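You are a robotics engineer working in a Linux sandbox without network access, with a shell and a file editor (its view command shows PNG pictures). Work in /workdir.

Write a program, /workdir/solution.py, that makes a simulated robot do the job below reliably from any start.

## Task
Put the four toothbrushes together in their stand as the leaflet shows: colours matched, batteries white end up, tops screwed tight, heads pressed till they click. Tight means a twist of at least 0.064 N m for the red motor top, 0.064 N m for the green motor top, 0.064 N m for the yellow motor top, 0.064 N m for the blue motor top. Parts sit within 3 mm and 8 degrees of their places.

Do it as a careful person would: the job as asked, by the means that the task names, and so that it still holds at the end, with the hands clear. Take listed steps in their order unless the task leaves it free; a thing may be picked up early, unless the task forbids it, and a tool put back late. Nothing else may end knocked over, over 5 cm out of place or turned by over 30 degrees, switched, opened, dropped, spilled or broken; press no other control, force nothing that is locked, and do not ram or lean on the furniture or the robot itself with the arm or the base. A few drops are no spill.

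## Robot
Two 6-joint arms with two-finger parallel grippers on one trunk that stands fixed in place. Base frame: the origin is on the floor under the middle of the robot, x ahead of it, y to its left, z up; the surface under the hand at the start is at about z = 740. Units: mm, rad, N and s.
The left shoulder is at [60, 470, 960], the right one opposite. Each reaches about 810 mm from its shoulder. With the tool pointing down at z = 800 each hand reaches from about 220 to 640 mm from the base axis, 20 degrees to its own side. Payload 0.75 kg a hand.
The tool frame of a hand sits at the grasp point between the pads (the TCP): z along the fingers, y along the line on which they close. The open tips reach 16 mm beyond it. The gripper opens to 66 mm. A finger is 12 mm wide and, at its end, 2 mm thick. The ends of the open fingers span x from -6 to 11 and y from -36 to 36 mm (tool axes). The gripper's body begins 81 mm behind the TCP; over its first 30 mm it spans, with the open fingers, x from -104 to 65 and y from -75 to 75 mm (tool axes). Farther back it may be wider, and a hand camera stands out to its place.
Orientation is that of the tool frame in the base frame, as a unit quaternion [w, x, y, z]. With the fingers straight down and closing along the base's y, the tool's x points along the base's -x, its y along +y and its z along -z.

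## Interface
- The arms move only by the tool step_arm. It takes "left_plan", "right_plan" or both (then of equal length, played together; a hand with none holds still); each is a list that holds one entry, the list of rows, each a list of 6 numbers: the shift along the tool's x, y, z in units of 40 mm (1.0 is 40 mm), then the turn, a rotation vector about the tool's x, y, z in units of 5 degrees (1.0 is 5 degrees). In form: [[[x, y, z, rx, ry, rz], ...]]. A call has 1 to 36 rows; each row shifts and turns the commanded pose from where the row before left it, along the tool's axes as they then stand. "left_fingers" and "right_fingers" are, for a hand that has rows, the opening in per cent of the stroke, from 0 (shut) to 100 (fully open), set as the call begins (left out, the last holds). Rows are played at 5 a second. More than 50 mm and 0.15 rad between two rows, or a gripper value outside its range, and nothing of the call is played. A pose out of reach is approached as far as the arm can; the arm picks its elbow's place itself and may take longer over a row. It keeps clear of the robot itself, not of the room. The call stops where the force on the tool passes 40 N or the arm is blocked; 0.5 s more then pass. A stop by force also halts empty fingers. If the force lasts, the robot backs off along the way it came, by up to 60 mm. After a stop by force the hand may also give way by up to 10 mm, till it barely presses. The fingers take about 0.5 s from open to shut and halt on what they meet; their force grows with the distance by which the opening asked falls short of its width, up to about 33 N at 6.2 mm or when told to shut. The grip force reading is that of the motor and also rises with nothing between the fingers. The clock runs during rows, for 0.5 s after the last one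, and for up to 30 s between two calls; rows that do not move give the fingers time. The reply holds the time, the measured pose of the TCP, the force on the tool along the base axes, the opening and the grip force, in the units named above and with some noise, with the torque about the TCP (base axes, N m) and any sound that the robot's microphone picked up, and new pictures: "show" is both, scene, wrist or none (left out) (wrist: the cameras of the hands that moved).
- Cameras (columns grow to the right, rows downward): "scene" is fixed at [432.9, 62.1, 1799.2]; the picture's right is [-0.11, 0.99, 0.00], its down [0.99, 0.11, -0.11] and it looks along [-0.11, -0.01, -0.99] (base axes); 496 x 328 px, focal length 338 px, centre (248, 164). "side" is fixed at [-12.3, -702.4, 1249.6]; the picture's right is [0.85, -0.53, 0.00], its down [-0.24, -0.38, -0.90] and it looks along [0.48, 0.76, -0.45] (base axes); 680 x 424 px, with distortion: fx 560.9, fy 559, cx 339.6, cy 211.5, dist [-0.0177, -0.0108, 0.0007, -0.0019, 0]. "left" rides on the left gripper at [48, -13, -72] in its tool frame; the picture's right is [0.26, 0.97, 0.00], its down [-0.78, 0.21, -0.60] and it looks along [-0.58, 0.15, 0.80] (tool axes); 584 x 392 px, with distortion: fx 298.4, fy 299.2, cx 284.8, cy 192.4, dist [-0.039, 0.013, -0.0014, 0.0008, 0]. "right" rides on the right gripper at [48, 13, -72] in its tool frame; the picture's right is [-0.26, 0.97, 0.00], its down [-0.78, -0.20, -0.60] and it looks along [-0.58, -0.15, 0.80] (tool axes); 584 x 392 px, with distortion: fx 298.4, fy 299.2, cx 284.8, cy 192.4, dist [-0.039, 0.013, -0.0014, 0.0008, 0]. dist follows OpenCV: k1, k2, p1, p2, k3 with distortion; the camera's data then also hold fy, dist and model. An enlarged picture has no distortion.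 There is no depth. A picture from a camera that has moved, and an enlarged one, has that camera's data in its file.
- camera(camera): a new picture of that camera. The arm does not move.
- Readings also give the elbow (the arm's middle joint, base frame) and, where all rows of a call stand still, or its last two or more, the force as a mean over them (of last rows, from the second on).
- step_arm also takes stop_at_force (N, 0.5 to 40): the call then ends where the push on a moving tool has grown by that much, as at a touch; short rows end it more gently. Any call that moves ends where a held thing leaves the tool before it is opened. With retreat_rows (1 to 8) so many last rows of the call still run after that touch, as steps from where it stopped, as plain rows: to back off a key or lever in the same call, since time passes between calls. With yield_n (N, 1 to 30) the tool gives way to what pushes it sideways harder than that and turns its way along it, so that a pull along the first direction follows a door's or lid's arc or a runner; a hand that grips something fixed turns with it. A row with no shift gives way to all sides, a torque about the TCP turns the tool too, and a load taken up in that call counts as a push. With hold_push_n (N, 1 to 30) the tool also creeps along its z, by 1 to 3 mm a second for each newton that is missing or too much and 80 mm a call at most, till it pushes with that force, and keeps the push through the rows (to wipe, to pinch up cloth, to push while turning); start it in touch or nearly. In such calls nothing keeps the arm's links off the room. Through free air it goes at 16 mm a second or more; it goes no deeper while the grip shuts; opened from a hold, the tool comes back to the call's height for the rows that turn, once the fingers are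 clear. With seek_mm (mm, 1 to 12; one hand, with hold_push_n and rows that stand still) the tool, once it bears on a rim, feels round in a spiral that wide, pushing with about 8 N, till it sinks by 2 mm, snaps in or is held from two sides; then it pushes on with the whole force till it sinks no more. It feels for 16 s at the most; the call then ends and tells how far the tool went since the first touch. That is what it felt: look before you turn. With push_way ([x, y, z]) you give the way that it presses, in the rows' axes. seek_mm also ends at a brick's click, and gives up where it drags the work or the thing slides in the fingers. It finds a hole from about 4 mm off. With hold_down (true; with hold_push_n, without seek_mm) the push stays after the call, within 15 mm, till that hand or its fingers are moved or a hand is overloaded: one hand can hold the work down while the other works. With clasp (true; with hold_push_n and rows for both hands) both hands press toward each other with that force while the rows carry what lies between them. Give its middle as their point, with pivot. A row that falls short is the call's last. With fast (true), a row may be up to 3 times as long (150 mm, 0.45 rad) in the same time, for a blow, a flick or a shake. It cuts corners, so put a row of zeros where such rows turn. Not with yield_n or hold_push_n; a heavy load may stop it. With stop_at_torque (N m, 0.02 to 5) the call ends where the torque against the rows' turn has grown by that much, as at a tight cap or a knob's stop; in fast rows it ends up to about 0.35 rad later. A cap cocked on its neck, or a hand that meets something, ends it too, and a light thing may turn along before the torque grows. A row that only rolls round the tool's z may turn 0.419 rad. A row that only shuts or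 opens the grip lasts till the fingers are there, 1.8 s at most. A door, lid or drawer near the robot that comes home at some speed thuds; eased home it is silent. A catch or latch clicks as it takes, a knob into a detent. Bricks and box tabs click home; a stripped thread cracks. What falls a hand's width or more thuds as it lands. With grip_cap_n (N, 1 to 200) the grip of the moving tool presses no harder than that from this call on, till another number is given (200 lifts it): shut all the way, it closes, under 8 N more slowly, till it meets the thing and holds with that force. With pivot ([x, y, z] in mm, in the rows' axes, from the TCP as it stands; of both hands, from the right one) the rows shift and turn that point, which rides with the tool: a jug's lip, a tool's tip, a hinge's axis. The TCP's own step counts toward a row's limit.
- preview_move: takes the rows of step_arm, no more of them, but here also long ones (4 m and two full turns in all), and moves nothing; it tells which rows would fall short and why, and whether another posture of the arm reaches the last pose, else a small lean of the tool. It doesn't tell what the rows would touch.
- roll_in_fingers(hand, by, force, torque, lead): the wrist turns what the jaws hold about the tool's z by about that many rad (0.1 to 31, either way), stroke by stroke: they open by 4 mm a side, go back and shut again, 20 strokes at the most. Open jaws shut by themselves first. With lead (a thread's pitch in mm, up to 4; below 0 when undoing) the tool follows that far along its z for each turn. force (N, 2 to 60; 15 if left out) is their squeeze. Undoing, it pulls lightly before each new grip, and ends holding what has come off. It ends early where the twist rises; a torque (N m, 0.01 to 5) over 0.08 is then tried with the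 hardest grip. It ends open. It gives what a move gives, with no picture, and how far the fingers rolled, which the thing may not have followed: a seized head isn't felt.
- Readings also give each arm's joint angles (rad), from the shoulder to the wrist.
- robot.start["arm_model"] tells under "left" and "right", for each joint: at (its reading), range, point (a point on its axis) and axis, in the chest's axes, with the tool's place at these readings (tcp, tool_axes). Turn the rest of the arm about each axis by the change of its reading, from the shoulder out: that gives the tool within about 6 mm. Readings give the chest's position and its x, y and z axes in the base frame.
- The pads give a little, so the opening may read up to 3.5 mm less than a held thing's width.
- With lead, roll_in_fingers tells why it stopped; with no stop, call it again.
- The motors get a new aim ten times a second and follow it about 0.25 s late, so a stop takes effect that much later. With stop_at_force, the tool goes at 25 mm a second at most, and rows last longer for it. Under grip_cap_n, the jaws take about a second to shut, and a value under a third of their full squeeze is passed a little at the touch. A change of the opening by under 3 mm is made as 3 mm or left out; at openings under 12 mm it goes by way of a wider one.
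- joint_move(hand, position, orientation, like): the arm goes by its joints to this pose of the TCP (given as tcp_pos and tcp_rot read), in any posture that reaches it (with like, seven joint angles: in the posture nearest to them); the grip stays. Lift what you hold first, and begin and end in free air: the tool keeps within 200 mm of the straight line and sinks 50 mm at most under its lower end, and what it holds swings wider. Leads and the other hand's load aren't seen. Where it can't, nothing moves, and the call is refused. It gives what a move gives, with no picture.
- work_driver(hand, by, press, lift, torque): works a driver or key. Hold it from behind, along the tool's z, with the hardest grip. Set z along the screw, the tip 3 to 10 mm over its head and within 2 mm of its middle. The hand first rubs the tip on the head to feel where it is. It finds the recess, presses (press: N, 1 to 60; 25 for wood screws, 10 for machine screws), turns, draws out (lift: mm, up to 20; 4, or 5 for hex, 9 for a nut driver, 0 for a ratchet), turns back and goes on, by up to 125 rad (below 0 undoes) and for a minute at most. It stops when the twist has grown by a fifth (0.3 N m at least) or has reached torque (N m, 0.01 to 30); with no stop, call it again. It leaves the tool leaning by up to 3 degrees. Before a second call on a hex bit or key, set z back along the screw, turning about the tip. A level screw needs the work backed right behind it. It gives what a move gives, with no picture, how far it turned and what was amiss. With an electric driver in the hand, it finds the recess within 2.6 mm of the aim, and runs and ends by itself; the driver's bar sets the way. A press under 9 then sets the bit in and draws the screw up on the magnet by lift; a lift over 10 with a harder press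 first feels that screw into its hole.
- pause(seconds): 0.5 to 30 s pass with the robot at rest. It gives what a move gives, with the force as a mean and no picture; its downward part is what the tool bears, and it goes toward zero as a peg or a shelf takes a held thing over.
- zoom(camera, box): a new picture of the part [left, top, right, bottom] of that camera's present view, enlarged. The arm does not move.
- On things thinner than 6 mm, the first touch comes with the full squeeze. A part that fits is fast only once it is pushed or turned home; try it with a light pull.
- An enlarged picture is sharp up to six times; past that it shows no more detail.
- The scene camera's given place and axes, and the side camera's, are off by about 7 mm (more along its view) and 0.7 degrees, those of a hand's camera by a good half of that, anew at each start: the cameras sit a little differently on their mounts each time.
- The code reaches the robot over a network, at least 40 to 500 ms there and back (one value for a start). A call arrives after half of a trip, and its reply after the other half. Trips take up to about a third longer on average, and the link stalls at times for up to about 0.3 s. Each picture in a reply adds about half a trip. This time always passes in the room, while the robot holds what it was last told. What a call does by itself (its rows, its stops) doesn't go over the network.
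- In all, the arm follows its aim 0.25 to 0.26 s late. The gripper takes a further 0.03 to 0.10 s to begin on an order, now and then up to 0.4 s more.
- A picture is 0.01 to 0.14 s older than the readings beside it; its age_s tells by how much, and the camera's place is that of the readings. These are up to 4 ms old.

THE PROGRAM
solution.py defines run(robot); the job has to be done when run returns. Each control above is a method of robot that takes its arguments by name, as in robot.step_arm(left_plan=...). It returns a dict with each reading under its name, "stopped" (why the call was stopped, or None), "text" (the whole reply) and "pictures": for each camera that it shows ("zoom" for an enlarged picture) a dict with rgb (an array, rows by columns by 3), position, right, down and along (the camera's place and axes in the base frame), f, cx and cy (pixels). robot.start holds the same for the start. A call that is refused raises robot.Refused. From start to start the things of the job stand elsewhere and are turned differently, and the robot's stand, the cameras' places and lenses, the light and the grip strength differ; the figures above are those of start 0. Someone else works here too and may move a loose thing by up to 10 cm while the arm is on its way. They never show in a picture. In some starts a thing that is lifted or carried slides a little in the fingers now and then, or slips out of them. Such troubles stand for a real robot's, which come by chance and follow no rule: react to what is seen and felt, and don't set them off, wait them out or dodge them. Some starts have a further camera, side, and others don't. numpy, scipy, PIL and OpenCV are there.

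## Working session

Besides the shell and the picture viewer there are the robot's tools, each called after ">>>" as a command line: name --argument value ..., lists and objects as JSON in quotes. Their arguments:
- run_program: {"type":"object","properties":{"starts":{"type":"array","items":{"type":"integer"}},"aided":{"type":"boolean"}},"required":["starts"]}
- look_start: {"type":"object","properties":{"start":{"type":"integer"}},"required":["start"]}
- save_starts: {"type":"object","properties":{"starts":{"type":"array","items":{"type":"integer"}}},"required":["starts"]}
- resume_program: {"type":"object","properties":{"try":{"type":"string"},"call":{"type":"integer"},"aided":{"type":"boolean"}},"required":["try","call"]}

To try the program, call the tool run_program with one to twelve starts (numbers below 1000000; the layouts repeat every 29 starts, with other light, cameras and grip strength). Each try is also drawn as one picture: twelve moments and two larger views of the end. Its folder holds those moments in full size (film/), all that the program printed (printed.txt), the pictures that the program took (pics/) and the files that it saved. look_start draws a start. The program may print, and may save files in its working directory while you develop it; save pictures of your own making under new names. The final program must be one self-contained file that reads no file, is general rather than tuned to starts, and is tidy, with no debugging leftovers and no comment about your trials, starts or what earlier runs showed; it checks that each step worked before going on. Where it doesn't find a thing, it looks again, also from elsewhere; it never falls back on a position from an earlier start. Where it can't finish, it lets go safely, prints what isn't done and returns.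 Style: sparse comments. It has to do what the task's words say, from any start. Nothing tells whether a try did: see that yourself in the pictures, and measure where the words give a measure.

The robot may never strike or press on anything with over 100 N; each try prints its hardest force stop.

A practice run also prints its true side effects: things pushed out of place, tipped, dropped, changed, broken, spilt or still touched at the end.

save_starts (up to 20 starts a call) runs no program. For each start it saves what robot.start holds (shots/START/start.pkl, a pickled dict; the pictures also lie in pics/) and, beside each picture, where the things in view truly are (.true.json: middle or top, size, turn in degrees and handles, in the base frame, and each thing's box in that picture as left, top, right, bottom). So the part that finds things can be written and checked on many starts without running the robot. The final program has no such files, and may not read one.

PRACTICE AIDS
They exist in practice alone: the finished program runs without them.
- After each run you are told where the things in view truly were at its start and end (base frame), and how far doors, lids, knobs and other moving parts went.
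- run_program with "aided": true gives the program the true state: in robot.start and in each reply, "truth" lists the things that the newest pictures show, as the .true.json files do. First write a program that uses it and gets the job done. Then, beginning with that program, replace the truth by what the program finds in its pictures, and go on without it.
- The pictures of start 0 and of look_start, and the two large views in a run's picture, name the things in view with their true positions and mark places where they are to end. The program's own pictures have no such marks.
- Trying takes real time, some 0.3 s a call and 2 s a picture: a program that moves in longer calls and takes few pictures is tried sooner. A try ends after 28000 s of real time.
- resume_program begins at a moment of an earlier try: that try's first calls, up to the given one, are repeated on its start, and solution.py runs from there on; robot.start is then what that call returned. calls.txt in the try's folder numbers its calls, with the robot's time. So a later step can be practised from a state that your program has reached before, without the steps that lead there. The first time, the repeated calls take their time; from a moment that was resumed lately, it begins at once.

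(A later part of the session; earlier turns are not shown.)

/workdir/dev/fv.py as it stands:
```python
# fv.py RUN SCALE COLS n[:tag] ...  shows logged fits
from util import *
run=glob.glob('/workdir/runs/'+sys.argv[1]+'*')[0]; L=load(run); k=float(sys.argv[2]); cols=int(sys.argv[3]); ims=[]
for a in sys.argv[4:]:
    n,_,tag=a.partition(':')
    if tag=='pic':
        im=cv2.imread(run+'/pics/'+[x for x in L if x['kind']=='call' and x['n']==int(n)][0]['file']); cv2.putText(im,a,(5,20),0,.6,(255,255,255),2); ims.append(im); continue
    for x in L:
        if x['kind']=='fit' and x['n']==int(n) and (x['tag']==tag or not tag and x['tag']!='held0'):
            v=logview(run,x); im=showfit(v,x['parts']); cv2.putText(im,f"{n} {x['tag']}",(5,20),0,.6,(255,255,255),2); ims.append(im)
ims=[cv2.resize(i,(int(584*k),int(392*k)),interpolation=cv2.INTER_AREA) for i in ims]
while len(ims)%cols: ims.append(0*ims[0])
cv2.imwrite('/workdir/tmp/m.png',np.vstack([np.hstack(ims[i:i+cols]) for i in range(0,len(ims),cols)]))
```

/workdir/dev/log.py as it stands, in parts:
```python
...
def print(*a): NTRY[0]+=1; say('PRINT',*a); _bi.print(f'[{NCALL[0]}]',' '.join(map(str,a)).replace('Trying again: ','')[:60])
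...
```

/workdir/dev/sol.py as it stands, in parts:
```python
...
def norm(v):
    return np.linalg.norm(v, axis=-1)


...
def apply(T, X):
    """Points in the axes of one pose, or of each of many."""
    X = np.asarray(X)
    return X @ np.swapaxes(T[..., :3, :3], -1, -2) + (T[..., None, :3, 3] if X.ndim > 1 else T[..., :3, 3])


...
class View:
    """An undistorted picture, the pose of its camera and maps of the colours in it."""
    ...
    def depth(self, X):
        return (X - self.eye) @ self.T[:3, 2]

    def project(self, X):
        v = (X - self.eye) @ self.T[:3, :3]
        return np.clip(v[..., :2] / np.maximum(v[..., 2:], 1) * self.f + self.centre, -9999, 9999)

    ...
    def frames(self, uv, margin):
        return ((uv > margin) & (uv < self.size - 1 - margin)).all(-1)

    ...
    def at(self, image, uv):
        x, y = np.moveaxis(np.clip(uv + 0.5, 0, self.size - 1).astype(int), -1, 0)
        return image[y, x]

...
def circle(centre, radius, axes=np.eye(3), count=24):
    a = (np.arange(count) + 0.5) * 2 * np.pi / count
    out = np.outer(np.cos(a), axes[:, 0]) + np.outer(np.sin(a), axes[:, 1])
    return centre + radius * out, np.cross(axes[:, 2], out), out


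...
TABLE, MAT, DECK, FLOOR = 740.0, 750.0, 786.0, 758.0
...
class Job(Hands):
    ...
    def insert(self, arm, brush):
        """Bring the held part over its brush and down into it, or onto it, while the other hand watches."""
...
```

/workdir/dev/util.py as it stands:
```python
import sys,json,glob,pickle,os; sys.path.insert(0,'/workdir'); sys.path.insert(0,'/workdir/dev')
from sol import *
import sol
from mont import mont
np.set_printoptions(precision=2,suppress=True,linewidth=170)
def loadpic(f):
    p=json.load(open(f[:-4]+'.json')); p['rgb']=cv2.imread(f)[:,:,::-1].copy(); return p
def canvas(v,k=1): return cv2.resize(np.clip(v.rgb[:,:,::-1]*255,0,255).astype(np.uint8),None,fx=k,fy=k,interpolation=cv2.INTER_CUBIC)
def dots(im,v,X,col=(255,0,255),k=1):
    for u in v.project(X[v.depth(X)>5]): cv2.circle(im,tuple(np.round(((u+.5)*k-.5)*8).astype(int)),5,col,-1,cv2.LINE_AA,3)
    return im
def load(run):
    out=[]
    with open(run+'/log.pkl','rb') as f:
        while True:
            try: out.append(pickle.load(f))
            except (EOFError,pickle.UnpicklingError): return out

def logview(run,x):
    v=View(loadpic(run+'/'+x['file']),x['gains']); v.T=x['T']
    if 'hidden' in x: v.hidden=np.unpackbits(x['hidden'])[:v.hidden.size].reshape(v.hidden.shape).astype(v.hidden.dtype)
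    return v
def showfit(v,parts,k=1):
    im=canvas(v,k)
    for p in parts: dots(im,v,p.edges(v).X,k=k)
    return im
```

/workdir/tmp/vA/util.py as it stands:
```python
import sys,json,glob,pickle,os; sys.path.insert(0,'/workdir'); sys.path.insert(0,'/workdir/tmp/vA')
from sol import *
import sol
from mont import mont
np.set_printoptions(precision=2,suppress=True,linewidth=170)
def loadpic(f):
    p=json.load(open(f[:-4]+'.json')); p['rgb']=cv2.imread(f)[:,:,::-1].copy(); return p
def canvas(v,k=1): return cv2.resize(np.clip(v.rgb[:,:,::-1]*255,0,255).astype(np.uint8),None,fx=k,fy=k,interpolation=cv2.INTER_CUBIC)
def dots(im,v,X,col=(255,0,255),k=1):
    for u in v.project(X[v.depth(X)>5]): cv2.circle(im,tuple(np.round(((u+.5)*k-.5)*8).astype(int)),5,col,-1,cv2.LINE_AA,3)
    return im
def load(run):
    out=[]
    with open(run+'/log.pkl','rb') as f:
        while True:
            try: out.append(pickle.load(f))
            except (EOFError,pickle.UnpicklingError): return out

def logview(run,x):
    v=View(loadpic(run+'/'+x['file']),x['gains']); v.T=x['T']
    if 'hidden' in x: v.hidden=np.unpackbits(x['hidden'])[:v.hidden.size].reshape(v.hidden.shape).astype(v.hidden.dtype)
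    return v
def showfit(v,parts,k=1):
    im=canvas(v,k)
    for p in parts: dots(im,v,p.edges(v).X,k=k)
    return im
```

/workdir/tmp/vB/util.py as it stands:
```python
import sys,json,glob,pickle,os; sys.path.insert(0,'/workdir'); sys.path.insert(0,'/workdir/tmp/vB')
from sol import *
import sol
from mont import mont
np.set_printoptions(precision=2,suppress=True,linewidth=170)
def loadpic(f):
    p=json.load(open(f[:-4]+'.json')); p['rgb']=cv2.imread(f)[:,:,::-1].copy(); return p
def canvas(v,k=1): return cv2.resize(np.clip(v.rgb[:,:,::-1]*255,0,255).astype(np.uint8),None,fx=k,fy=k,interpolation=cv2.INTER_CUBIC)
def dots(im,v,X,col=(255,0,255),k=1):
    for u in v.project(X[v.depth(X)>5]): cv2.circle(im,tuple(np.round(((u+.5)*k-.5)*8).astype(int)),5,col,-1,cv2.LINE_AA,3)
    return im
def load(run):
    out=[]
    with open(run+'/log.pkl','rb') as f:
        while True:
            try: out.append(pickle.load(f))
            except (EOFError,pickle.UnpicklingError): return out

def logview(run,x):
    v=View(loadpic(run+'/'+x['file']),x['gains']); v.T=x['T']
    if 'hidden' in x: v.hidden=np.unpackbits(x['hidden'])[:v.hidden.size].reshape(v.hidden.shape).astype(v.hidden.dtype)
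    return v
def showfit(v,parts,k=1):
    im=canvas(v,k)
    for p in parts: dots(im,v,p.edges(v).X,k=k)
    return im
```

```bash
cd /workdir && ./lv 033_start116 305 323 | cut -c1-210; ./lv 033_start116 329 379 "settle" | grep -n "view\|>" | cut -c1-140 | head -20; export OMP_NUM_THREADS=1; python3 - <<'E'
import sys; sys.path.insert(0,'dev')
from util import *
L=load('/workdir/runs/033_start116')
for x in L:
    if x['kind']=='call' and 322<=x['n']<=330 and 'left_tcp_pos' in x['r']: r=x['r']; print(x['n'],x['name'],r['left_tcp_pos'],r['left_wrist_force'],r['left_gripper_width'],r['left_joint angles'])
E
python3 dev/fv.py 033_start116 1 3 322:pic 323:measure 330:pic
```

```text
[306 695s]  settle [-0.6 -1.8 -4.7] n 2 bend 0.63
[308 698s]  settle [-0.6 -0.6 -3.3] n 2 bend 0.76
[309 700s]  closed 24.80 12.70
[313 707s]  settle [ 0.4  0.5 -0.4] n 1 bend 0.76
[314 709s]  closed 24.80 13.00
[317 713s]  top z 7.21 [0.56] 
[321 722s] plan red top left cost 5.41 take -70 give -70 open 36.00 tip s 26.58 
[321 722s] === MOUNT top red brush
[321 722s]  plan red top left cost 5.41 take -70 give -70 open 36.00 tip s 26.58 
[322 730s]  view 365_left unlocated
[323 730s]  measure red top True moved [ 2.3 -2.7 -0.5] tilt 89 nudge [ 0.   0.  -1.2] [0.89, 0.21, 0.89, 0.89, 0.41, 0.89, 0.89, 0.89] TRUE [538.0, 276.0, 763.0] t91 y-171.0
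[323 730s]  plan red top left cost 5.02 take -70 give -70 open 36.00 tip s 26.58 
3:[330 743s]  view 374_left unlocated
6:[332 752s]  view 376_left unlocated
11:[342 772s]    view 386_right unlocated
13:[343 772s]   view 387_left unlocated
24:[361 795s]    view 406_right unlocated
26:[362 795s]   view 407_left unlocated
37:[379 816s]    view 424_right unlocated
322 step_arm [535.6, 263.4, 820.4] [1.3, -1.7, 2.5] 34.5 [0.497, 0.887, 0.0, 0.998, -0.232, 1.461, 2.232]
324 step_arm [537.3, 267.8, 808.8] [-11.7, 6.1, 1.5] 34.5 [0.49, 0.916, 0.0, 0.984, -0.237, 1.463, 2.251]
325 step_arm [540.5, 279.7, 786.1] [7.1, -3.4, 18.2] 34.7 [0.469, 0.929, 0.0, 1.038, -0.244, 1.375, 2.25]
326 step_arm [540.4, 279.6, 786.3] [-2.0, 3.2, 16.3] 34.7 [0.471, 0.927, 0.0, 1.042, -0.251, 1.374, 2.25]
327 step_arm [541.5, 276.7, 786.6] [-10.2, 6.6, 18.3] 35.0 [0.475, 0.929, 0.0, 1.035, -0.248, 1.374, 2.255]
328 step_arm [541.7, 277.0, 786.5] [6.1, -2.1, 25.0] 35.0 [0.475, 0.93, 0.0, 1.035, -0.25, 1.374, 2.255]
329 step_arm [539.7, 262.1, 815.9] [-2.7, 2.5, -4.7] 34.5 [0.499, 0.927, 0.0, 0.937, -0.237, 1.497, 2.265]
330 step_arm [535.1, 237.7, 819.4] [-7.6, 8.1, 8.1] 36.1 [0.656, 1.122, 0.0, 0.663, -0.571, 1.756, 2.442]
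```

View /workdir/tmp/m.png

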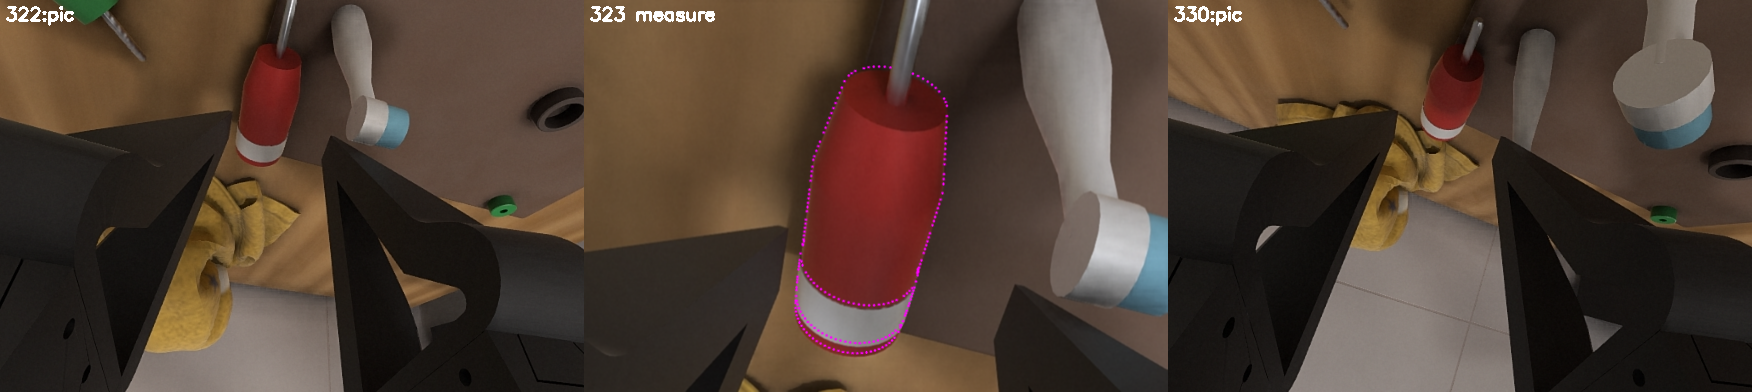

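```bash
cd /workdir && cat src/55_plans.py src/38_hand.py
```

```text
# ---------------------------------------------------------------- planning

AMPLE = 25.0
TILTS, SPINS = np.arange(-170, 181, 10) * DEG, np.arange(0, 360, 10) * DEG
# grips: height on the part's axis, how far the finger tips reach past it, spare opening, cost
GRIPS = {'handle': [(58, 10, 10, 0), (58, 6, 10, 0.5), (46, 9, 10, 0.6), (56, 3, 6, 2), (26, 5, 7, 2)],
         'battery': [(36, 6, 10, 0), (35, 3.5, 10, 0.4), (34, 2, 6, 1.5), (20, 3, 7, 2)],
         'top': [(30, 10, 10, 0), (30, 6, 10, 0.5), (37, 7, 8, 1), (30, 3, 6, 2), (11, 4, 6, 2.5)],
         'ring': [(4.4, 5, 10, 0), (4.4, 2.8, 10, 0), (5.2, 1.8, 10, 0.3), (6.2, 0.8, 10, 0.8), (6.2, 1, 5, 2)],
         'head': [(17, 7, 10, 0), (16, 3.5, 10, 0.6), (17, 5, 6, 1.5)]}
# a part is drawn across its entry with a lean, so that its low edge catches: the lean, and from where to where
LEAN = {'handle': 7 * DEG, 'battery': 10 * DEG, 'top': -7 * DEG, 'ring': 0, 'head': 0}
DRAW = {'handle': (-1.8, 1.5), 'battery': (-1.8, 5), 'top': (-3, 7), 'ring': (0, 0), 'head': (0, 0)}
# straight moves at a grasp: back along the fingers, and up
PICKING = [(0, 0), (15, 0), (35, 0), (65, 0), (0, 20), (0, 45)]
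PLACING = [(0, 0), (0, 20), (0, 45), (0, 70)]


def tool_axes(heading, tilt):
    return rot_z(heading) @ rot_y(-tilt) @ DOWN


def grasp(height, depth, heading, tilt):
    """The tool's pose in the axes of a part."""
    R = tool_axes(heading, tilt)
    return pose(R, np.multiply.outer(height, UP) + (np.asarray(depth)[..., None] - 16) * R[..., 2])


def backed(T, back, up=0):
    return shifted(T, up * UP - back * T[..., :3, 2])


def grasps(kind):
    """All grasps of a part by grip, tilt and spin, their openings and what they cost in themselves."""
    height, depth, spare, cost = np.array(GRIPS[kind]).T[..., None, None]
    G = grasp(height, depth, SPINS, TILTS[:, None])
    cost = cost + np.zeros(G.shape[:3])
    if kind == 'head':
        on_bristles = (np.abs(np.sin(SPINS)) > 0.52) & (np.abs(TILTS)[:, None] < 55 * DEG)
        cost += np.where(on_bristles, np.inf, 2 * np.sin(SPINS) ** 2)
    return G, WIDTH[kind] + spare.ravel(), cost


class World:
    """Everything that stands on the table."""

    def __init__(self, stand):
        self.stand, self.parts, self.leaflet, self.cloths = stand, [], None, None
        self.brushes = {c: Brush(c, stand.hole(c, FLOOR)) for c in stand.colours}

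    def things(self, *without):
        return [t for t in self.parts + list(self.brushes.values()) if t.solids and t not in without]

    def perched(self, part):
        return any(norm((part.middle - brush.foot)[:2]) < 15 for brush in self.brushes.values())

    def fixtures(self, X):
        """The distance from the wall at the table's left end and from the robot's platform and bases."""
        x, y, z = np.moveaxis(X, -1, 0)
        return np.min([590 - apply(inv(self.stand.T), X)[..., 1], np.maximum(x - 200, z - 845),
                       np.maximum(np.hypot(x - 60, np.abs(y) - 470) - 105, z - 1000)], 0)

    def room(self, T, balls, skip=(), other=None, ground=True):
        """The room that balls leave as they ride with each of the poses T. other are more balls."""
        X, r = apply(T, balls[:, :3]), balls[:, 3]
        room = np.full(X.shape[:-1], AMPLE)
        if ground and len(X):
            room = np.min([room, (self.stand.distance(X) - r) * np.where(r < 4.5, 8, 1), self.fixtures(X) - r], 0)
        if self.leaflet and len(X):
            soft = self.cloths.distance(X) - r
            room = np.min([room, self.leaflet.distance(X) - r + 2, 4 + np.maximum(soft, soft / 6)], 0)
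        low, high = X.min((0, 1), initial=np.inf), X.max((0, 1), initial=-np.inf)
        for thing in self.things(*skip):
            middle, reach = thing.middle, thing.length / 2 + 8 + AMPLE
            if norm(middle - np.clip(middle, low, high)) < reach + r.max():
                near = norm(X - middle) < reach + r
                steady = 2 * (abs(thing.axis[2]) < 0.5)
                room[near] = np.minimum(room[near], thing.distance(X[near]) - (near * r)[near] + steady)
        for ball in () if other is None else other:
            if norm(ball[:3] - np.clip(ball[:3], low, high)) < AMPLE + ball[3] + r.max():
                room = np.minimum(room, norm(X - ball[:3]) - r - ball[3] - 3)
        return room.min(-1)

    def cost(self, arm, T, opening, moves, skip=(), other=None, margin=0):
        """How awkward tool poses are for an arm, with the straight moves that start at them."""
        shape, T = T.shape[:-2], T.reshape(-1, 4, 4)
        cost, balls = np.full(len(T), np.inf), hand_balls(opening, arm.sign)
        q, slack = arm.solve_all(T)
        good = np.flatnonzero((slack > 0.08) & (T[:, 2, 2] < 0.4))
        room = np.full(len(T), AMPLE)
        for move in moves:
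            moved = backed(T[good], *move)
            there, spare = arm.solve_all(moved)
            room[good] = np.minimum(room[good], self.room(moved, balls, skip, other) - margin)
            good = good[(spare > 0.03) & (np.abs(there - q[good]).max(-1) < 1) & (room[good] > -1.5)]
        tight = 8 / np.maximum(room[good], 1.5) + 4 * np.maximum(1.5 - room[good], 0)
        cost[good] = (tight + 0.12 / np.minimum(slack[good], 0.5) + 0.15 * np.abs(q[good, 3])
                      + 0.05 * np.abs(q[good, 5]) + 0.4 / (q[good, 2] - 0.19) ** 2 + 1 + T[good, 2, 2])
        return cost.reshape(shape)


# an arm takes a part with one grasp; at the goal, the same grasp may have another spin
Move = namedtuple('Move', 'cost arm take give opening goal final')
# an arm turns a top clockwise through these tool poses, given in the axes of the brush
Stroke = namedtuple('Stroke', 'cost arm poses sweep')


class Planner:
    """Plans how a part gets to a goal, if need be by way of a place where the grip is changed."""

    def __init__(self, world, arms, part, avoid=()):
        self.world, self.arms, self.part = world, arms, part
        self.G, self.openings, self.own = grasps(part.kind)
        for G in avoid:
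            self.own = self.own + 3 * (norm(self.G[..., :3, 2] - G[:3, 2]) < 0.3)

    def costs(self, arm, T, moves):
        return np.array([self.world.cost(arm, T @ G, opening, moves, [self.part])
                         for G, opening in zip(self.G, self.openings)])

    def taking(self, arm):
        """Of grasps that are equally good, the one nearest to the present posture is better."""
        way = np.abs(arm.solve_all(self.part.T @ self.G)[0] - arm.q).max(-1)
        return self.costs(arm, self.part.T, PICKING) + np.minimum(way, 0.6)

    def seating(self, arm, goal):
        """Grasps are better from above, and where the camera sees the part's foot."""
        camera = self.G @ arm.camera
        foot = apply(inv(camera), np.zeros(3))
        return (self.costs(arm, goal, PLACING) + (TILTS[:, None] / 1.1) ** 2
                + ramp(-foot[..., 1] / np.maximum(foot[..., 2], 1), 0.4, 0.6)
                + 1.5 * ramp(unit(camera[..., :3, 3])[..., 2], 0.96, 0.99))

    def pair(self, arm, taking, giving, goal):
        if self.part.kind == 'head':
            total = taking + giving + self.own
            take = give = np.unravel_index(total.argmin(), total.shape)
        else:
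            total = (taking + self.own).min(-1) + giving.min(-1)
            grip = np.unravel_index(total.argmin(), total.shape)
            take, give = (*grip, (taking + self.own)[grip].argmin()), (*grip, giving[grip].argmin())
        return Move(total.min(), arm, self.G[take], self.G[give], self.openings[take[0]], goal, True)

    def rest_poses(self):
        """Poses on free spots of the mat and the table where the part could be set down."""
        stand, part = self.world.stand, self.part
        spots = grid((290, 520), (-400, 400), 10)
        spots[:, 2] = stand.ground(spots)
        rim = circle(0, part.length / 2 + 12, count=12)[0]
        spots = spots[(np.ptp(stand.ground(spots[:, None] + rim), axis=1) == 0) & (spots[:, 2] < DECK)]
        free = np.min([stand.distance(spots + 70 * UP), self.world.cloths.distance(spots)]
                      + [thing.distance(spots + 10 * UP) for thing in self.world.things(part)], 0)
        score = (np.minimum(free, 90) + 8 * np.minimum(stand.distance(spots[:, None] + rim + 9 * UP).min(1), 9)
                 - 0.05 * norm(spots - part.middle) - 0.2 * np.abs(spots[:, 0] - 380) + 2 * (spots[:, 2] - TABLE))
        lying = rot_z(np.arange(0, 360, 45) * DEG) @ rot_y(np.pi / 2)
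        hull = Part(part.kind, part.colour, np.eye(4)).hull() - part.length / 2 * UP
        for _ in range(4):
            spot = spots[score.argmax()]
            score[norm(spots - spot) < 130] -= 1000
            for R in [np.eye(3), *lying]:
                yield pose(R, spot - (hull @ R[2]).min() * UP - part.length / 2 * R[:, 2])

    def plan(self, goal):
        takings = {arm: self.taking(arm) for arm in self.arms}
        seatings = {arm: self.seating(arm, goal) for arm in self.arms}
        best = min((self.pair(arm, takings[arm], seatings[arm], goal) for arm in self.arms), key=by_cost)
        least = min((cost + self.own).min() for cost in takings.values()) + 7
        for count, T in enumerate(self.rest_poses()):
            if best.cost < least + count / 3:
                break
            there = {arm: self.costs(arm, T, PICKING) for arm in self.arms}
            first = min((self.pair(arm, takings[arm], there[arm], T) for arm in self.arms), key=by_cost)
            then = min(self.pair(arm, there[arm], seatings[arm], goal).cost for arm in self.arms)
            first = first._replace(cost=first.cost + min(then, 50) + 0.5 * (T[2, 2] < 0.5), final=False)
            best = min(best, first, key=by_cost)
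        if best.cost == np.inf:
            raise Trouble(f'there is no way to take the {self.part}')
        return best


def by_cost(option):
    return option.cost


def plan_draw(world, arm, goal):
    """The way along which a held part is best drawn into its entry, and its lean for that.
    The shoulder should not have to rise while it pushes."""
    ways, best = circle(0, 1, count=12)[0], (np.inf, EX, 0 * EX)
    upright = arm.solve_all(goal @ inv(arm.hold))[0]
    for way, share in product(ways, (1, 0.6)):
        lean = share * LEAN[arm.held.kind] * np.cross(UP, way)
        start, end = (twisted(goal, np.r_[d * way, lean], goal[:3, 3]) @ inv(arm.hold) for d in (-2, 4))
        shoulder = [arm.solve_all(start)[0][1], arm.solve_all(end)[0][1], upright[1]]
        cost = (world.cost(arm, end, arm.reading('gripper_width'), PLACING[:2], [arm.held])
                + np.maximum(-np.diff(shoulder), 0) @ [300, 100] - 5 * share)
        best = min(best, (cost, way, lean), key=lambda option: option[0])
    return best[1:]


def plan_stroke(world, arm, brush, other=None):
    """The best turn that an arm can give the top of a brush: long if it works alone, else short."""
    headings, tilts = np.arange(0, -360, -5) * DEG, np.arange(-30, 91, 6) * DEG
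    G = grasp(SEAT['top'] + 33, 9, headings, tilts[:, None])
    T = pose(p=brush.foot) @ G
    costs = world.cost(arm, T, WIDTH['top'] + 10, [(0, 0), (25, 0), (60, 0)], [brush], other)
    best = Stroke(np.inf, arm, None, 0)
    for poses, cost, q in zip(G, costs, arm.solve_all(T)[0]):
        cost = np.where(np.abs(q - np.roll(q, 1, 0)).max(1) < 0.45, cost, np.inf)
        for count in (4, 6, 10, 13, 19, 25, 31, 37, 46, 56, 61)[:None if other is None else 3]:
            spans = (np.arange(len(cost))[:, None] + np.arange(count)) % len(cost)
            total = cost[spans].max(1) + (140 if other is None else 25) / (count - 1)
            if total.min() < best.cost:
                best = Stroke(total.min(), arm, poses[spans[total.argmin()]], (count - 1) * 5 * DEG)
    return best


def plan_hold(world, arms, brush):
    """The arm and the grasp with which to hold a handle, and the stroke of the other arm."""
    headings, tilts = np.arange(0, 360, 5) * DEG, np.arange(60, 91, 5) * DEG
    G = grasp(np.array([46, 52, 58])[:, None, None], 6, headings, tilts[:, None]).reshape(-1, 4, 4)
    T, best = pose(p=brush.foot) @ G, (np.inf,)
    for holder, turner in (arms, arms[::-1]):
        costs = world.cost(holder, T, WIDTH['handle'] + 8, [(0, 0), (25, 0), (55, 0)], [brush])
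        for _ in range(8):
            k = costs.argmin()
            if costs[k] + 2 < best[0]:
                stroke = plan_stroke(world, turner, brush, placed(T[k], hand_balls(WIDTH['handle'], holder.sign)))
                if costs[k] + stroke.cost < best[0]:
                    best = (costs[k] + stroke.cost, holder, G[k], stroke)
            costs[norm(G[:, :3, 2] - G[k, :3, 2]) < 0.15] += 3
    if len(best) == 1:
        raise Trouble(f'the two hands do not fit round the {brush}')
    return best[1:]


# ---------------------------------------------------------------- the hand's shape

# rows of z, half width, thickness, and how far the inner face stands back
FINGER = np.array([(16.5, 6.2, 2.2, 0), (-32, 22, 21, 8), (-48, 28, 24, 9), (-74, 23, 24, 12)])


def finger_corners(opening, side):
    return np.array([[1 + way * x, side * (opening / 2 + y), z] for z, half, thick, back in FINGER
                     for x, y in ((half - 0.85 * back, back), (half - 0.3 * back, thick)) for way in (-1, 1)])


def finger_balls():
    balls, z = [], 15.3
    while z > -70:
        half, thick = (np.interp(-z, -FINGER[:, 0], FINGER[:, k]) for k in (1, 2))
        r = 0.55 * thick
        balls += [(1 + x, 0.57 * thick, z, r) for x in np.linspace(-1, 1, 3) * (half - 0.85 * r)]
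        z -= 1.2 * r + 1.5
    return np.array(balls)


FINGER_BALLS = finger_balls()
BODY_BALLS = np.array([(x, y, -85, 17) for x in (-13, 13) for y in np.linspace(-61, 61, 9)]
                      + [(x, y, z, 19) for x, z in ((-93, -109), (-71, -120)) for y in (-9, 9)]
                      + [(-40, 0, -120, 16)] + [(0, 0, z, 31) for z in range(-110, -201, -18)])


def hand_balls(opening, sign):
    """The hand as balls in the tool's axes: rows of x, y, z and radius."""
    finger = FINGER_BALLS + [0, opening / 2, 0, 0]
    camera = [(52, 14 * sign, -82, 13), (34, 12 * sign, -88, 8)]
    return np.vstack([finger, finger * [1, -1, 1, 1], camera, BODY_BALLS])
```

```bash
cd /workdir && cat src/35_stand.py src/45_eyes.py
```

```text
# ---------------------------------------------------------------- stand and mat

PLACES = 62.0 * np.array([-1.5, -0.5, 0.5, 1.5])
COLOURS = ('blue', 'yellow', 'green', 'red')
LABELS = unit([[-0.6, -0.2, 0.8], [0.55, 0.25, -0.8], [-0.6, 0.8, -0.2], [0.8, -0.4, -0.4]])


class Stand:
    """The stand on its mat. Its x points from the labels to the holes."""

    def __init__(self, T):
        self.T, self.colours = T, list(COLOURS)

    def hole(self, colour, z=DECK):
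        return apply(self.T, [8, PLACES[self.colours.index(colour)], z])

    def ground(self, X):
        L = apply(inv(self.T), X)
        x, y = np.abs(L[..., 0]), np.abs(L[..., 1])
        return np.select([(x < 40) & (y < 125), (x < 120) & (y < 325)], [DECK, MAT], TABLE)

    def distance(self, X):
        """The distance from the table, the mat, the cups on it and the stand."""
        x, y, z = np.moveaxis(apply(inv(self.T), X), -1, 0)
        cups = np.hypot(x + 30, np.abs(np.abs(y) - 205) - 30) - 10.5
        d = z - TABLE
        for side, top in ((np.maximum(np.abs(x) - 120, np.abs(y) - 325), MAT), (cups, MAT + 8),
                          (np.maximum(np.abs(x) - 40, np.abs(y) - 125), DECK)):
            d = np.minimum(d, np.where(z < top, np.maximum(side, z - top), np.hypot(np.maximum(side, 0), z - top)))
        return d

    def patches(self):
        """Points in the stand's own axes by the colour that they have."""
        out = {c: np.array([[-26 + dx, y + dy, DECK] for dx in (-4, 4) for dy in (-14, 0, 14)])
               for c, y in zip(self.colours, PLACES)}
        out['light'] = np.array([[x, y, DECK] for x in (-26, 0, 32) for y in (-120, -62, 0, 62, 120)])
        return out

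    def edges(self, view):
        pieces = [(*side, 'light') for side in rectangle(self.T, -40, 40, -125, 125, DECK, 4)]
        for colour, y in zip(self.colours, PLACES):
            label = rectangle(self.T, -34, -18, y - 20, y + 20, DECK + 0.5, 4)
            pieces += [(*side, 'vivid') for side in label]
            pieces.append((*circle(self.hole(colour), 13.65), 'dark'))
        for X, along, out in rectangle(self.T, -119.8, 119.8, -324.6, 324.6, MAT, 6):
            if (view.eye - X[0]) @ out < -20:
                pieces.append((X, along, out, 'dark'))
        return Edges(pieces)

    def paint(self, view, mask, grow=0):
        view.paint(mask, apply(self.T, [[x, y, DECK] for x in (-35, -17) for y in (-115, 115)]), grow)

    def grey(self, view):
        uv = view.project(apply(self.T, self.patches()['light']))
        return np.median(view.at(view.rgb, uv[view.shows(uv)]), 0)


def find_stand(view):
    """The stand as a fixed camera sees it, or None. Corrects that camera's colours and pose."""
    stand, best = Stand(np.eye(4)), 0.4
    tone = np.log(view.rgb + 0.03)
    spots = np.mgrid[250:650:4, -300:300:4, 0:1].reshape(3, -1).T
    uv = view.project(spots + DECK * UP)
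    spots = spots[view.shows(uv) & (shade(view.at(view.rgb, uv), 'vivid') < 0.35)]
    for yaw in np.arange(-45, 46, 3) * DEG if len(spots) else ():
        *labels, deck = (view.at(tone, view.project(spots[:, None] + X @ rot_z(yaw).T))
                         for X in stand.patches().values())
        tints = (np.mean(labels, 2) - deck.mean(1)) @ LABELS.T
        score = np.minimum(tints.max(0), 0.3).sum(1) - deck.std(1).sum(1) - np.std(labels, 2).mean((0, 2))
        if score.max() > best:
            best, found = score.max(), (yaw, spots[score.argmax()], tints[:, score.argmax()].argmax(1))
    if best == 0.4 or len(set(found[2])) < 4:
        return None
    stand.T, stand.colours = pose(rot_z(found[0]), found[1]), [COLOURS[k] for k in found[2]]
    view.balance(stand.grey(view))
    given = view.T
    if not locate(view, stand, certainty([10, 10, 10, 1, 1, 3]), 3):
        return None
    seen_at = apply(given @ inv(view.T), apply(stand.T, [[0, -100, DECK], [0, 100, DECK]]))
    dx, dy, _ = seen_at[1] - seen_at[0]
    T = pose(rot_z(np.arctan2(-dx, dy)), seen_at.mean(0) * [1, 1, 0])
    view.T, stand.T = T @ inv(stand.T) @ view.T, T
    return stand


def aim_roughly(view, stand):
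    """Turn the camera by up to some degrees, so that the stand's colours fall into place."""
    span = 0.19 * view.f
    shifts = np.mgrid[-span:span:57j, -span:span:57j].reshape(2, -1, 1).T[0][:, None]
    tone = np.log(view.rgb + 0.03)
    maps = {name: ramp(tone @ np.float32(tint), 0.15, 0.4) for name, tint in zip(COLOURS, LABELS)}
    maps['light'] = view.map('light')
    maps = {name: cv2.GaussianBlur(m, (0, 0), span / 28) for name, m in maps.items()}
    given, best = view.T, (-1,)
    for roll in np.arange(-8, 9, 2) * DEG:
        view.T = given @ pose(rot_z(roll))
        score = sum(view.at(maps[name], view.project(apply(stand.T, X)) + shifts).sum(1)
                    for name, X in stand.patches().items())
        if score.max() > best[0]:
            best = (score.max(), view.T, shifts[score.argmax(), 0])
    view.T = best[1]
    X = apply(stand.T, np.vstack(list(stand.patches().values())))
    X = X[view.shows(view.project(X) + best[2])]
    if len(X) > 3:
        rays = unit(np.insert((view.project(X) + best[2] - view.centre) / view.f, 2, 1, -1))
        view.T = pose(Rotation.align_vectors(unit(X - view.eye), rays)[0].as_matrix(), view.eye)


def locate(view, stand, prior, reach):
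    """Move the camera so that stand and mat fit its picture, from reach pixels off at most. Gives
    what the edges alone tell of a further twist (information, gradient), or None."""
    start = view.T
    for pixels in np.geomspace(max(reach, 2), 1.5, 3 + int(np.log2(max(reach, 2)))):
        offset, J, count = stand.edges(view).search(view, max(pixels, 2), view.eye)
        pull, step = prior @ twist(view.T, start, view.eye), np.zeros(6)
        for _ in range(3):
            weight = robust(offset + J @ step, pixels / 2.5) * 2
            H, g = J.T @ (J * weight[:, None]), -J.T @ (weight * offset)
            step = np.linalg.solve(H + prior, g + pull)
        view.T = twisted(view.T, step, view.eye)
    if (np.abs(offset + J @ step) < 0.6).sum() < max(60, 0.45 * count):
        view.T = start
        return None
    return H, g - H @ step


# ---------------------------------------------------------------- looking

class Eyes:
    """Takes pictures and finds out from where they were taken."""

    def __init__(self, link, arms):
        self.link, self.arms, self.stand = link, arms, None
        self.gains = {name: np.ones(3) for name in link.readings['pictures']}
        self.lenses = {arm: View(link.readings['pictures'][arm.side], np.ones(3)) for arm in arms}

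    def fixed_views(self, name):
        """Enlarged views of the table from a fixed camera. The first call also finds the stand."""
        picture = self.link.call('camera', camera=name)['pictures'][name]
        whole = View(picture, self.gains[name])
        middle = self.enlarge(name, whole, np.array([[x, y, MAT] for x in (300, 560) for y in (-220, 320)]))
        stand = find_stand(middle)
        if stand is None:
            raise Trouble(f'the {name} camera does not show the stand')
        self.stand, self.gains[name] = self.stand or stand, middle.gains
        whole = View(picture, middle.gains)
        whole.T = self.stand.T @ inv(stand.T) @ middle.T @ inv(middle.given) @ whole.given
        tiles = [apply(self.stand.T, [[x + i, y + j, MAT + 20] for i in (-125, 125) for j in (-160, 160)])
                 for x, y in ((-80, -300), (-80, 0), (-80, 300), (130, -300), (130, 300))]
        return [self.enlarge(name, whole, tile) for tile in tiles]

    def plain_view(self, arm, picture):
        """A hand camera's picture at the pose that the calibration gives, with the fingers masked."""
        view = View(picture, self.gains[arm.side])
        for hand in self.arms:
            hand.refresh()
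        view.T = arm.T @ arm.camera @ inv(arm.read_pose() @ arm.mount) @ view.given
        for hand, side in product(self.arms, (-1, 1)):
            if hand is arm or side * unit(view.eye - hand.T[:3, 3]) @ hand.T[:3, 1] > -0.3:
                view.paint(view.hidden, apply(hand.T, finger_corners(hand.reading('gripper_width'), side)))
        grow = np.ones((int(view.f / (60 if len(arm.sightings) > 5 else 10)) | 1,) * 2, np.uint8)
        dark = cv2.dilate((view.rgb.max(2) < 0.2).astype(np.uint8), np.ones((5, 5), np.uint8))
        view.hidden = cv2.dilate(view.hidden, grow) & dark | cv2.erode(view.hidden, grow)
        return view

    def hand_view(self, arm, picture, parts):
        """The same, placed by the stand where that is in sight, which also improves the calibration."""
        view, J = self.plain_view(arm, picture), arm.camera_at(arm.read)[1]
        doubt = J @ arm.spread @ J.T + np.linalg.inv(SLACK)
        blur = np.sqrt(np.trace(doubt[3:, 3:]))
        fingers = view.hidden.copy()
        for part in parts:
            part.paint(view, view.hidden, 2)
        if blur > 0.6 * DEG:
            aim_roughly(view, self.stand)
            doubt = np.linalg.inv(certainty([15, 15, 15, 4, 4, 4]))
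        found = locate(view, self.stand, np.linalg.inv(doubt * 4), view.f * min(0.033, 8 * blur))
        if found:
            if not arm.sightings:
                view.balance(self.stand.grey(view))
                self.gains[arm.side] = view.gains
            arm.learn(arm.read, view.T, *found)
            arm.correct((view.T @ inv(arm.camera) - arm.T)[:3, 3])
        else:
            view.T = arm.T @ arm.camera
        view.doubt = arm.doubt = (0.5 if found else 4) * np.eye(3)
        view.hidden = fingers
        return view

    def zoom(self, name, view, X):
        """The part of a view that shows the points X, enlarged six times at the most."""
        uv = view.project(X)
        half = view.size / 2 * np.clip((np.ptp(uv, axis=0) / view.size).max(), 1 / 6, 1)
        middle = np.clip((uv.min(0) + uv.max(0)) / 2, half, view.size - half)
        box = [int(round(x)) for x in np.r_[middle - half, middle + half]]
        return self.link.call('zoom', camera=name, box=box)['pictures']['zoom']

    def enlarge(self, name, view, X):
        close = View(self.zoom(name, view, X), self.gains[name])
        close.T = view.T @ inv(view.given) @ close.given
        return close

    def close_up(self, arm, X):
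        lens = self.lenses[arm]
        lens.T = arm.T @ arm.camera
        shown = lens.frames(lens.project(X), -20)
        return self.plain_view(arm, self.zoom(arm.side, lens, X[shown] if shown.any() else X))
```

```bash
cd /workdir && export OMP_NUM_THREADS=1; python3 - <<'E'
import sys; sys.path.insert(0,'dev')
from util import *
# crops of views that show emptied pegs and sockets
out=[]
for s,n0 in((121,790),(122,1010),(118,935),(117,800)):
    run=f'/workdir/runs/033_start{s}'; L=load(run); st=[x for x in L if x['kind']=='world'][0]['world'].stand
    for spot in ([88,-235],[88,235],[30,-235],[30,235]):
        P=apply(st.T,[*spot,MAT+6]); best=None
        for x in L:
            if x['kind']=='view' and x['n']>n0:
                v=View(loadpic(run+'/'+x['file']),x['gains']); v.T=x['T']; uv=v.project(P); d=norm(v.eye-P)
                if v.frames(uv,25) and v.depth(P)>50 and v.at(v.rgb,uv).max()>.13 and (best is None or d<best[0]): best=(d,v,uv,x['n'])
        if best:
            d,v,uv,n=best; z=4.5/(v.f/v.depth(P)); M=np.array([[z,0,110-z*uv[0]],[0,z,110-z*uv[1]]]); im=cv2.warpAffine(np.uint8(np.clip(v.rgb[...,::-1]*330,0,255)),M,(220,220),flags=cv2.INTER_CUBIC)
            for h in (0,10,20): cv2.circle(im,tuple((M@[*v.project(apply(st.T,[*spot,MAT+h])),1]).round().astype(int)),2,(255,0,255),-1)
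            cv2.putText(im,f'{s} {n} {spot}',(3,14),0,.45,(0,255,255),1); out.append(im)
out+=[0*out[0]]*(-len(out)%8); cv2.imwrite('tmp/m.png',np.vstack([np.hstack(out[i:i+8]) for i in range(0,len(out),8)]))
E
```

```text
(no output)
```

View /workdir/tmp/m.png

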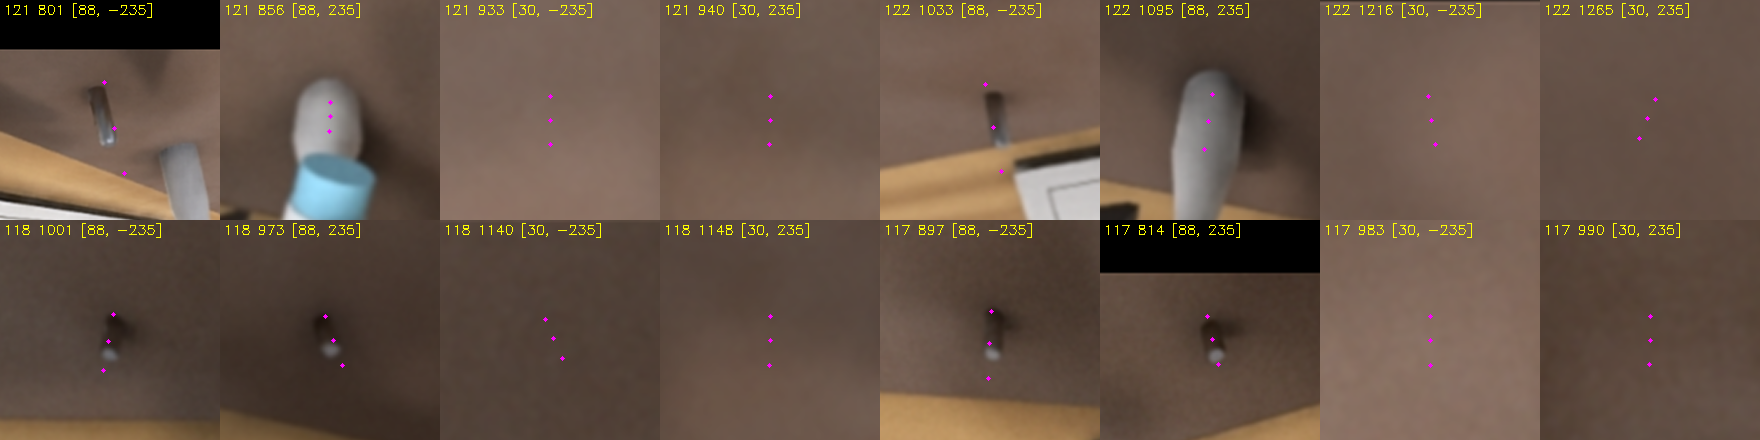

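```bash
cd /workdir && export OMP_NUM_THREADS=1; python3 - <<'E'
import sys; sys.path.insert(0,'dev')
from util import *
for run in sorted(glob.glob('/workdir/runs/03[0-3]*')):
    try: L=load(run)
    except Exception as e: continue
    last={};out=[]
    for x in L:
        if x['kind']!='call': continue
        for t in x['r'].get('truth') or []:
            nm=t['name']
            if 'battery' in nm or 'head' in nm: continue
            c=np.array(t['centre']); tcp=None
            if nm in last and last[nm][1][2]<795 and c[2]<795 and abs(c[2]-last[nm][1][2])<12 and norm(c-last[nm][1])>12: out.append(f"{nm[:14]} {last[nm][0]}>{x['n']} {(c-last[nm][1]).astype(int)}")
            last[nm]=(x['n'],c)
    if out: print(run[-12:],out[:5])
E
./lv 033_start126 160 200 "view" | cut -c1-220 | head -50
```

```text
s/030_start0 ['yellow motor t 568>569 [21 -3 -4]']
/032_start10 ['blue brush han 223>224 [-23 138  -9]', 'yellow brush h 259>260 [-57 -11   0]', 'yellow brush h 260>261 [-19  -4   0]', 'blue brush han 263>264 [ -2   5 -11]', 'yellow brush h 299>300 [37 23  0]']
032_start112 ['red motor top 263>264 [11  8  6]', 'red brush hand 335>336 [16 -3  4]', 'red motor top 335>336 [15 -4  1]']
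/032_start30 ['yellow motor t 278>279 [12  9 -3]', 'yellow motor t 354>355 [14  3 -4]']
/032_start36 ['yellow brush h 220>221 [ 4 12 -8]']
s/032_start4 ['blue brush han 363>364 [13  0 -3]']
/032_start42 ['yellow name ri 232>233 [13 14  0]', 'yellow brush h 246>247 [13  7  8]', 'red brush hand 250>251 [ 4 28  0]', 'green brush ha 250>251 [ 3 29  0]', 'yellow brush h 250>251 [ 1 41 -6]']
/032_start60 ['green motor to 274>275 [  3 -14  -1]']
/032_start96 ['red brush hand 204>205 [-16  54  -8]']
033_start116 ['red name ring 340>341 [-17 -13   0]', 'green name rin 340>341 [-22 -13   0]', 'yellow name ri 340>341 [ -8 -14   0]', 'blue name ring 340>341 [ -7 -13   0]', 'red motor top 403>404 [-15  -3   0]']
033_start118 ['yellow name ri 693>695 [-38 -73   0]']
033_start124 ['blue name ring 942>943 [ -7  -1 -11]']
[160 438s]   align left [ 1.  -0.2  0.7] [0.87]
[160 438s]   align right [-0.9  0.5  0.1] [0.88]
[160 438s]   held True foot [ 1.2 -0.4 -0.6] turn [-0.4  0.5 -4.6] [0.73] [0.42, 0.9] TRUE [385.0, -87.0, 872.0] t10 y-66.0
[162 441s]   settle [-0.2  0.8  0.8] n 2 bend 1.16
[164 448s]   bear 2.50  moved [ -0.3   4.7 -26.9] foot [ 5.5  1.7 51. ] F [3.3, 3.6, 8.0] Tq [-0.18, 0.2, -0.03]
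[167 451s]   align left [-0.   0.1 -0.1] [0.67]
[169 461s]   watch right from [  13. -179.   74.]
[170 461s]   align right [-0.8  0.3  0.6] [0.74]
[170 461s]  inspect battery True [-0.1 -0.1 -0.3] [-0.1  0.1 -4.8] [0.67, 0.43, 0.21, 0.24] TRUE [383.0, -85.0, 821.0] t0 y-63.0
[170 461s] plan battery left cost 3.32 take 0 give 0 open 24.20 tip s 30.00 
[170 461s] === MOUNT battery red brush
[170 461s]  plan battery left cost 3.32 take 0 give 0 open 24.20 tip s 30.00 
[173 473s]  measure battery True moved [-1.3  0.6  0. ] tilt 0 nudge [ 0.   0.  -0.9] [0.86, 0.86, 0.86, 0.86, 0.86, 0.09, 0.87, 0.88] TRUE [344.0, 302.0, 775.0] t0 y-67.0
[173 473s]  plan battery left cost 2.90 take 0 give 0 open 24.20 tip s 30.00 
[175 477s]  settle [0.1 0.  0.6] n 2 bend 2.03
[176 479s]  settle [0.2 0.3 0.2] n 1 bend 2.03
[177 480s]  closed 12.80 28.40
[178 482s]  insert
[180 491s]   watch right from [  15. -206.   82.]
[181 491s]   align right [-0.5 -0.5 -1.1] [0.65]
[181 491s]   align left [-2.5  2.2 -1.2] [0.71]
[181 491s]   held True foot [ 2.1 -0.5 -1. ] turn [-0.   0.   5.8] [0.89] [0.87, 0.83] TRUE [384.0, 101.0, 885.0] t0 y-85.0
[181 491s]   draw way [0.7 0.7 0. ] lean 10.00
[185 494s]   align left [-0.2  1.6 -0.9] [0.72]
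[185 494s]   align right [-1.2  0.4  1.3] [0.64]
[185 494s]   held True foot [ 0.  -0.3 -0.2] turn [ 1.9  1.8 16.9] [0.91] [0.9, 0.86] TRUE [388.0, 103.0, 871.0] t10 y-90.0
[188 498s]   settle [-0.9 -0.3  1.5] n 3 bend 1.19
[190 506s]   bear 2.50  moved [-2.2 -4.5 -2.9] foot [ 3.3 -2.1 77.2] F [-1.0, 1.0, 4.9] Tq [-0.05, -0.02, 0.01]
[191 523s]    > ['the left tool went since the first touch: [0.6, -1.3, -2.2]']
[191 523s]   bear 4 3 moved [ 0.5 -1.3 -2.2] foot [ 4.1 -3.5 75. ] F [2.4, -3.6, 8.3] Tq [-0.15, -0.15, -0.02]
[196 527s]   align left [ 0.3 -0.2  0.1] [0.73]
[196 527s]   align right [ 0.1 -0.1 -0.2] [0.62]
[196 527s]   held True foot [-0.5  1.8  2.5] turn [3.5 2.7 7.5] [0.92] [0.89, 0.88] TRUE [388.0, 101.0, 879.0] t10 y-105.0
[197 530s]   settle [ 0.1 -0.7 -1.7] n 1 bend 1.26
[200 538s]   bear 2.50  moved [-3.8 -5.4 -1.6] foot [ 0.3 -0.5 78. ] F [-3.7, 3.2, 6.4] Tq [0.1, 0.18, 0.02]
```

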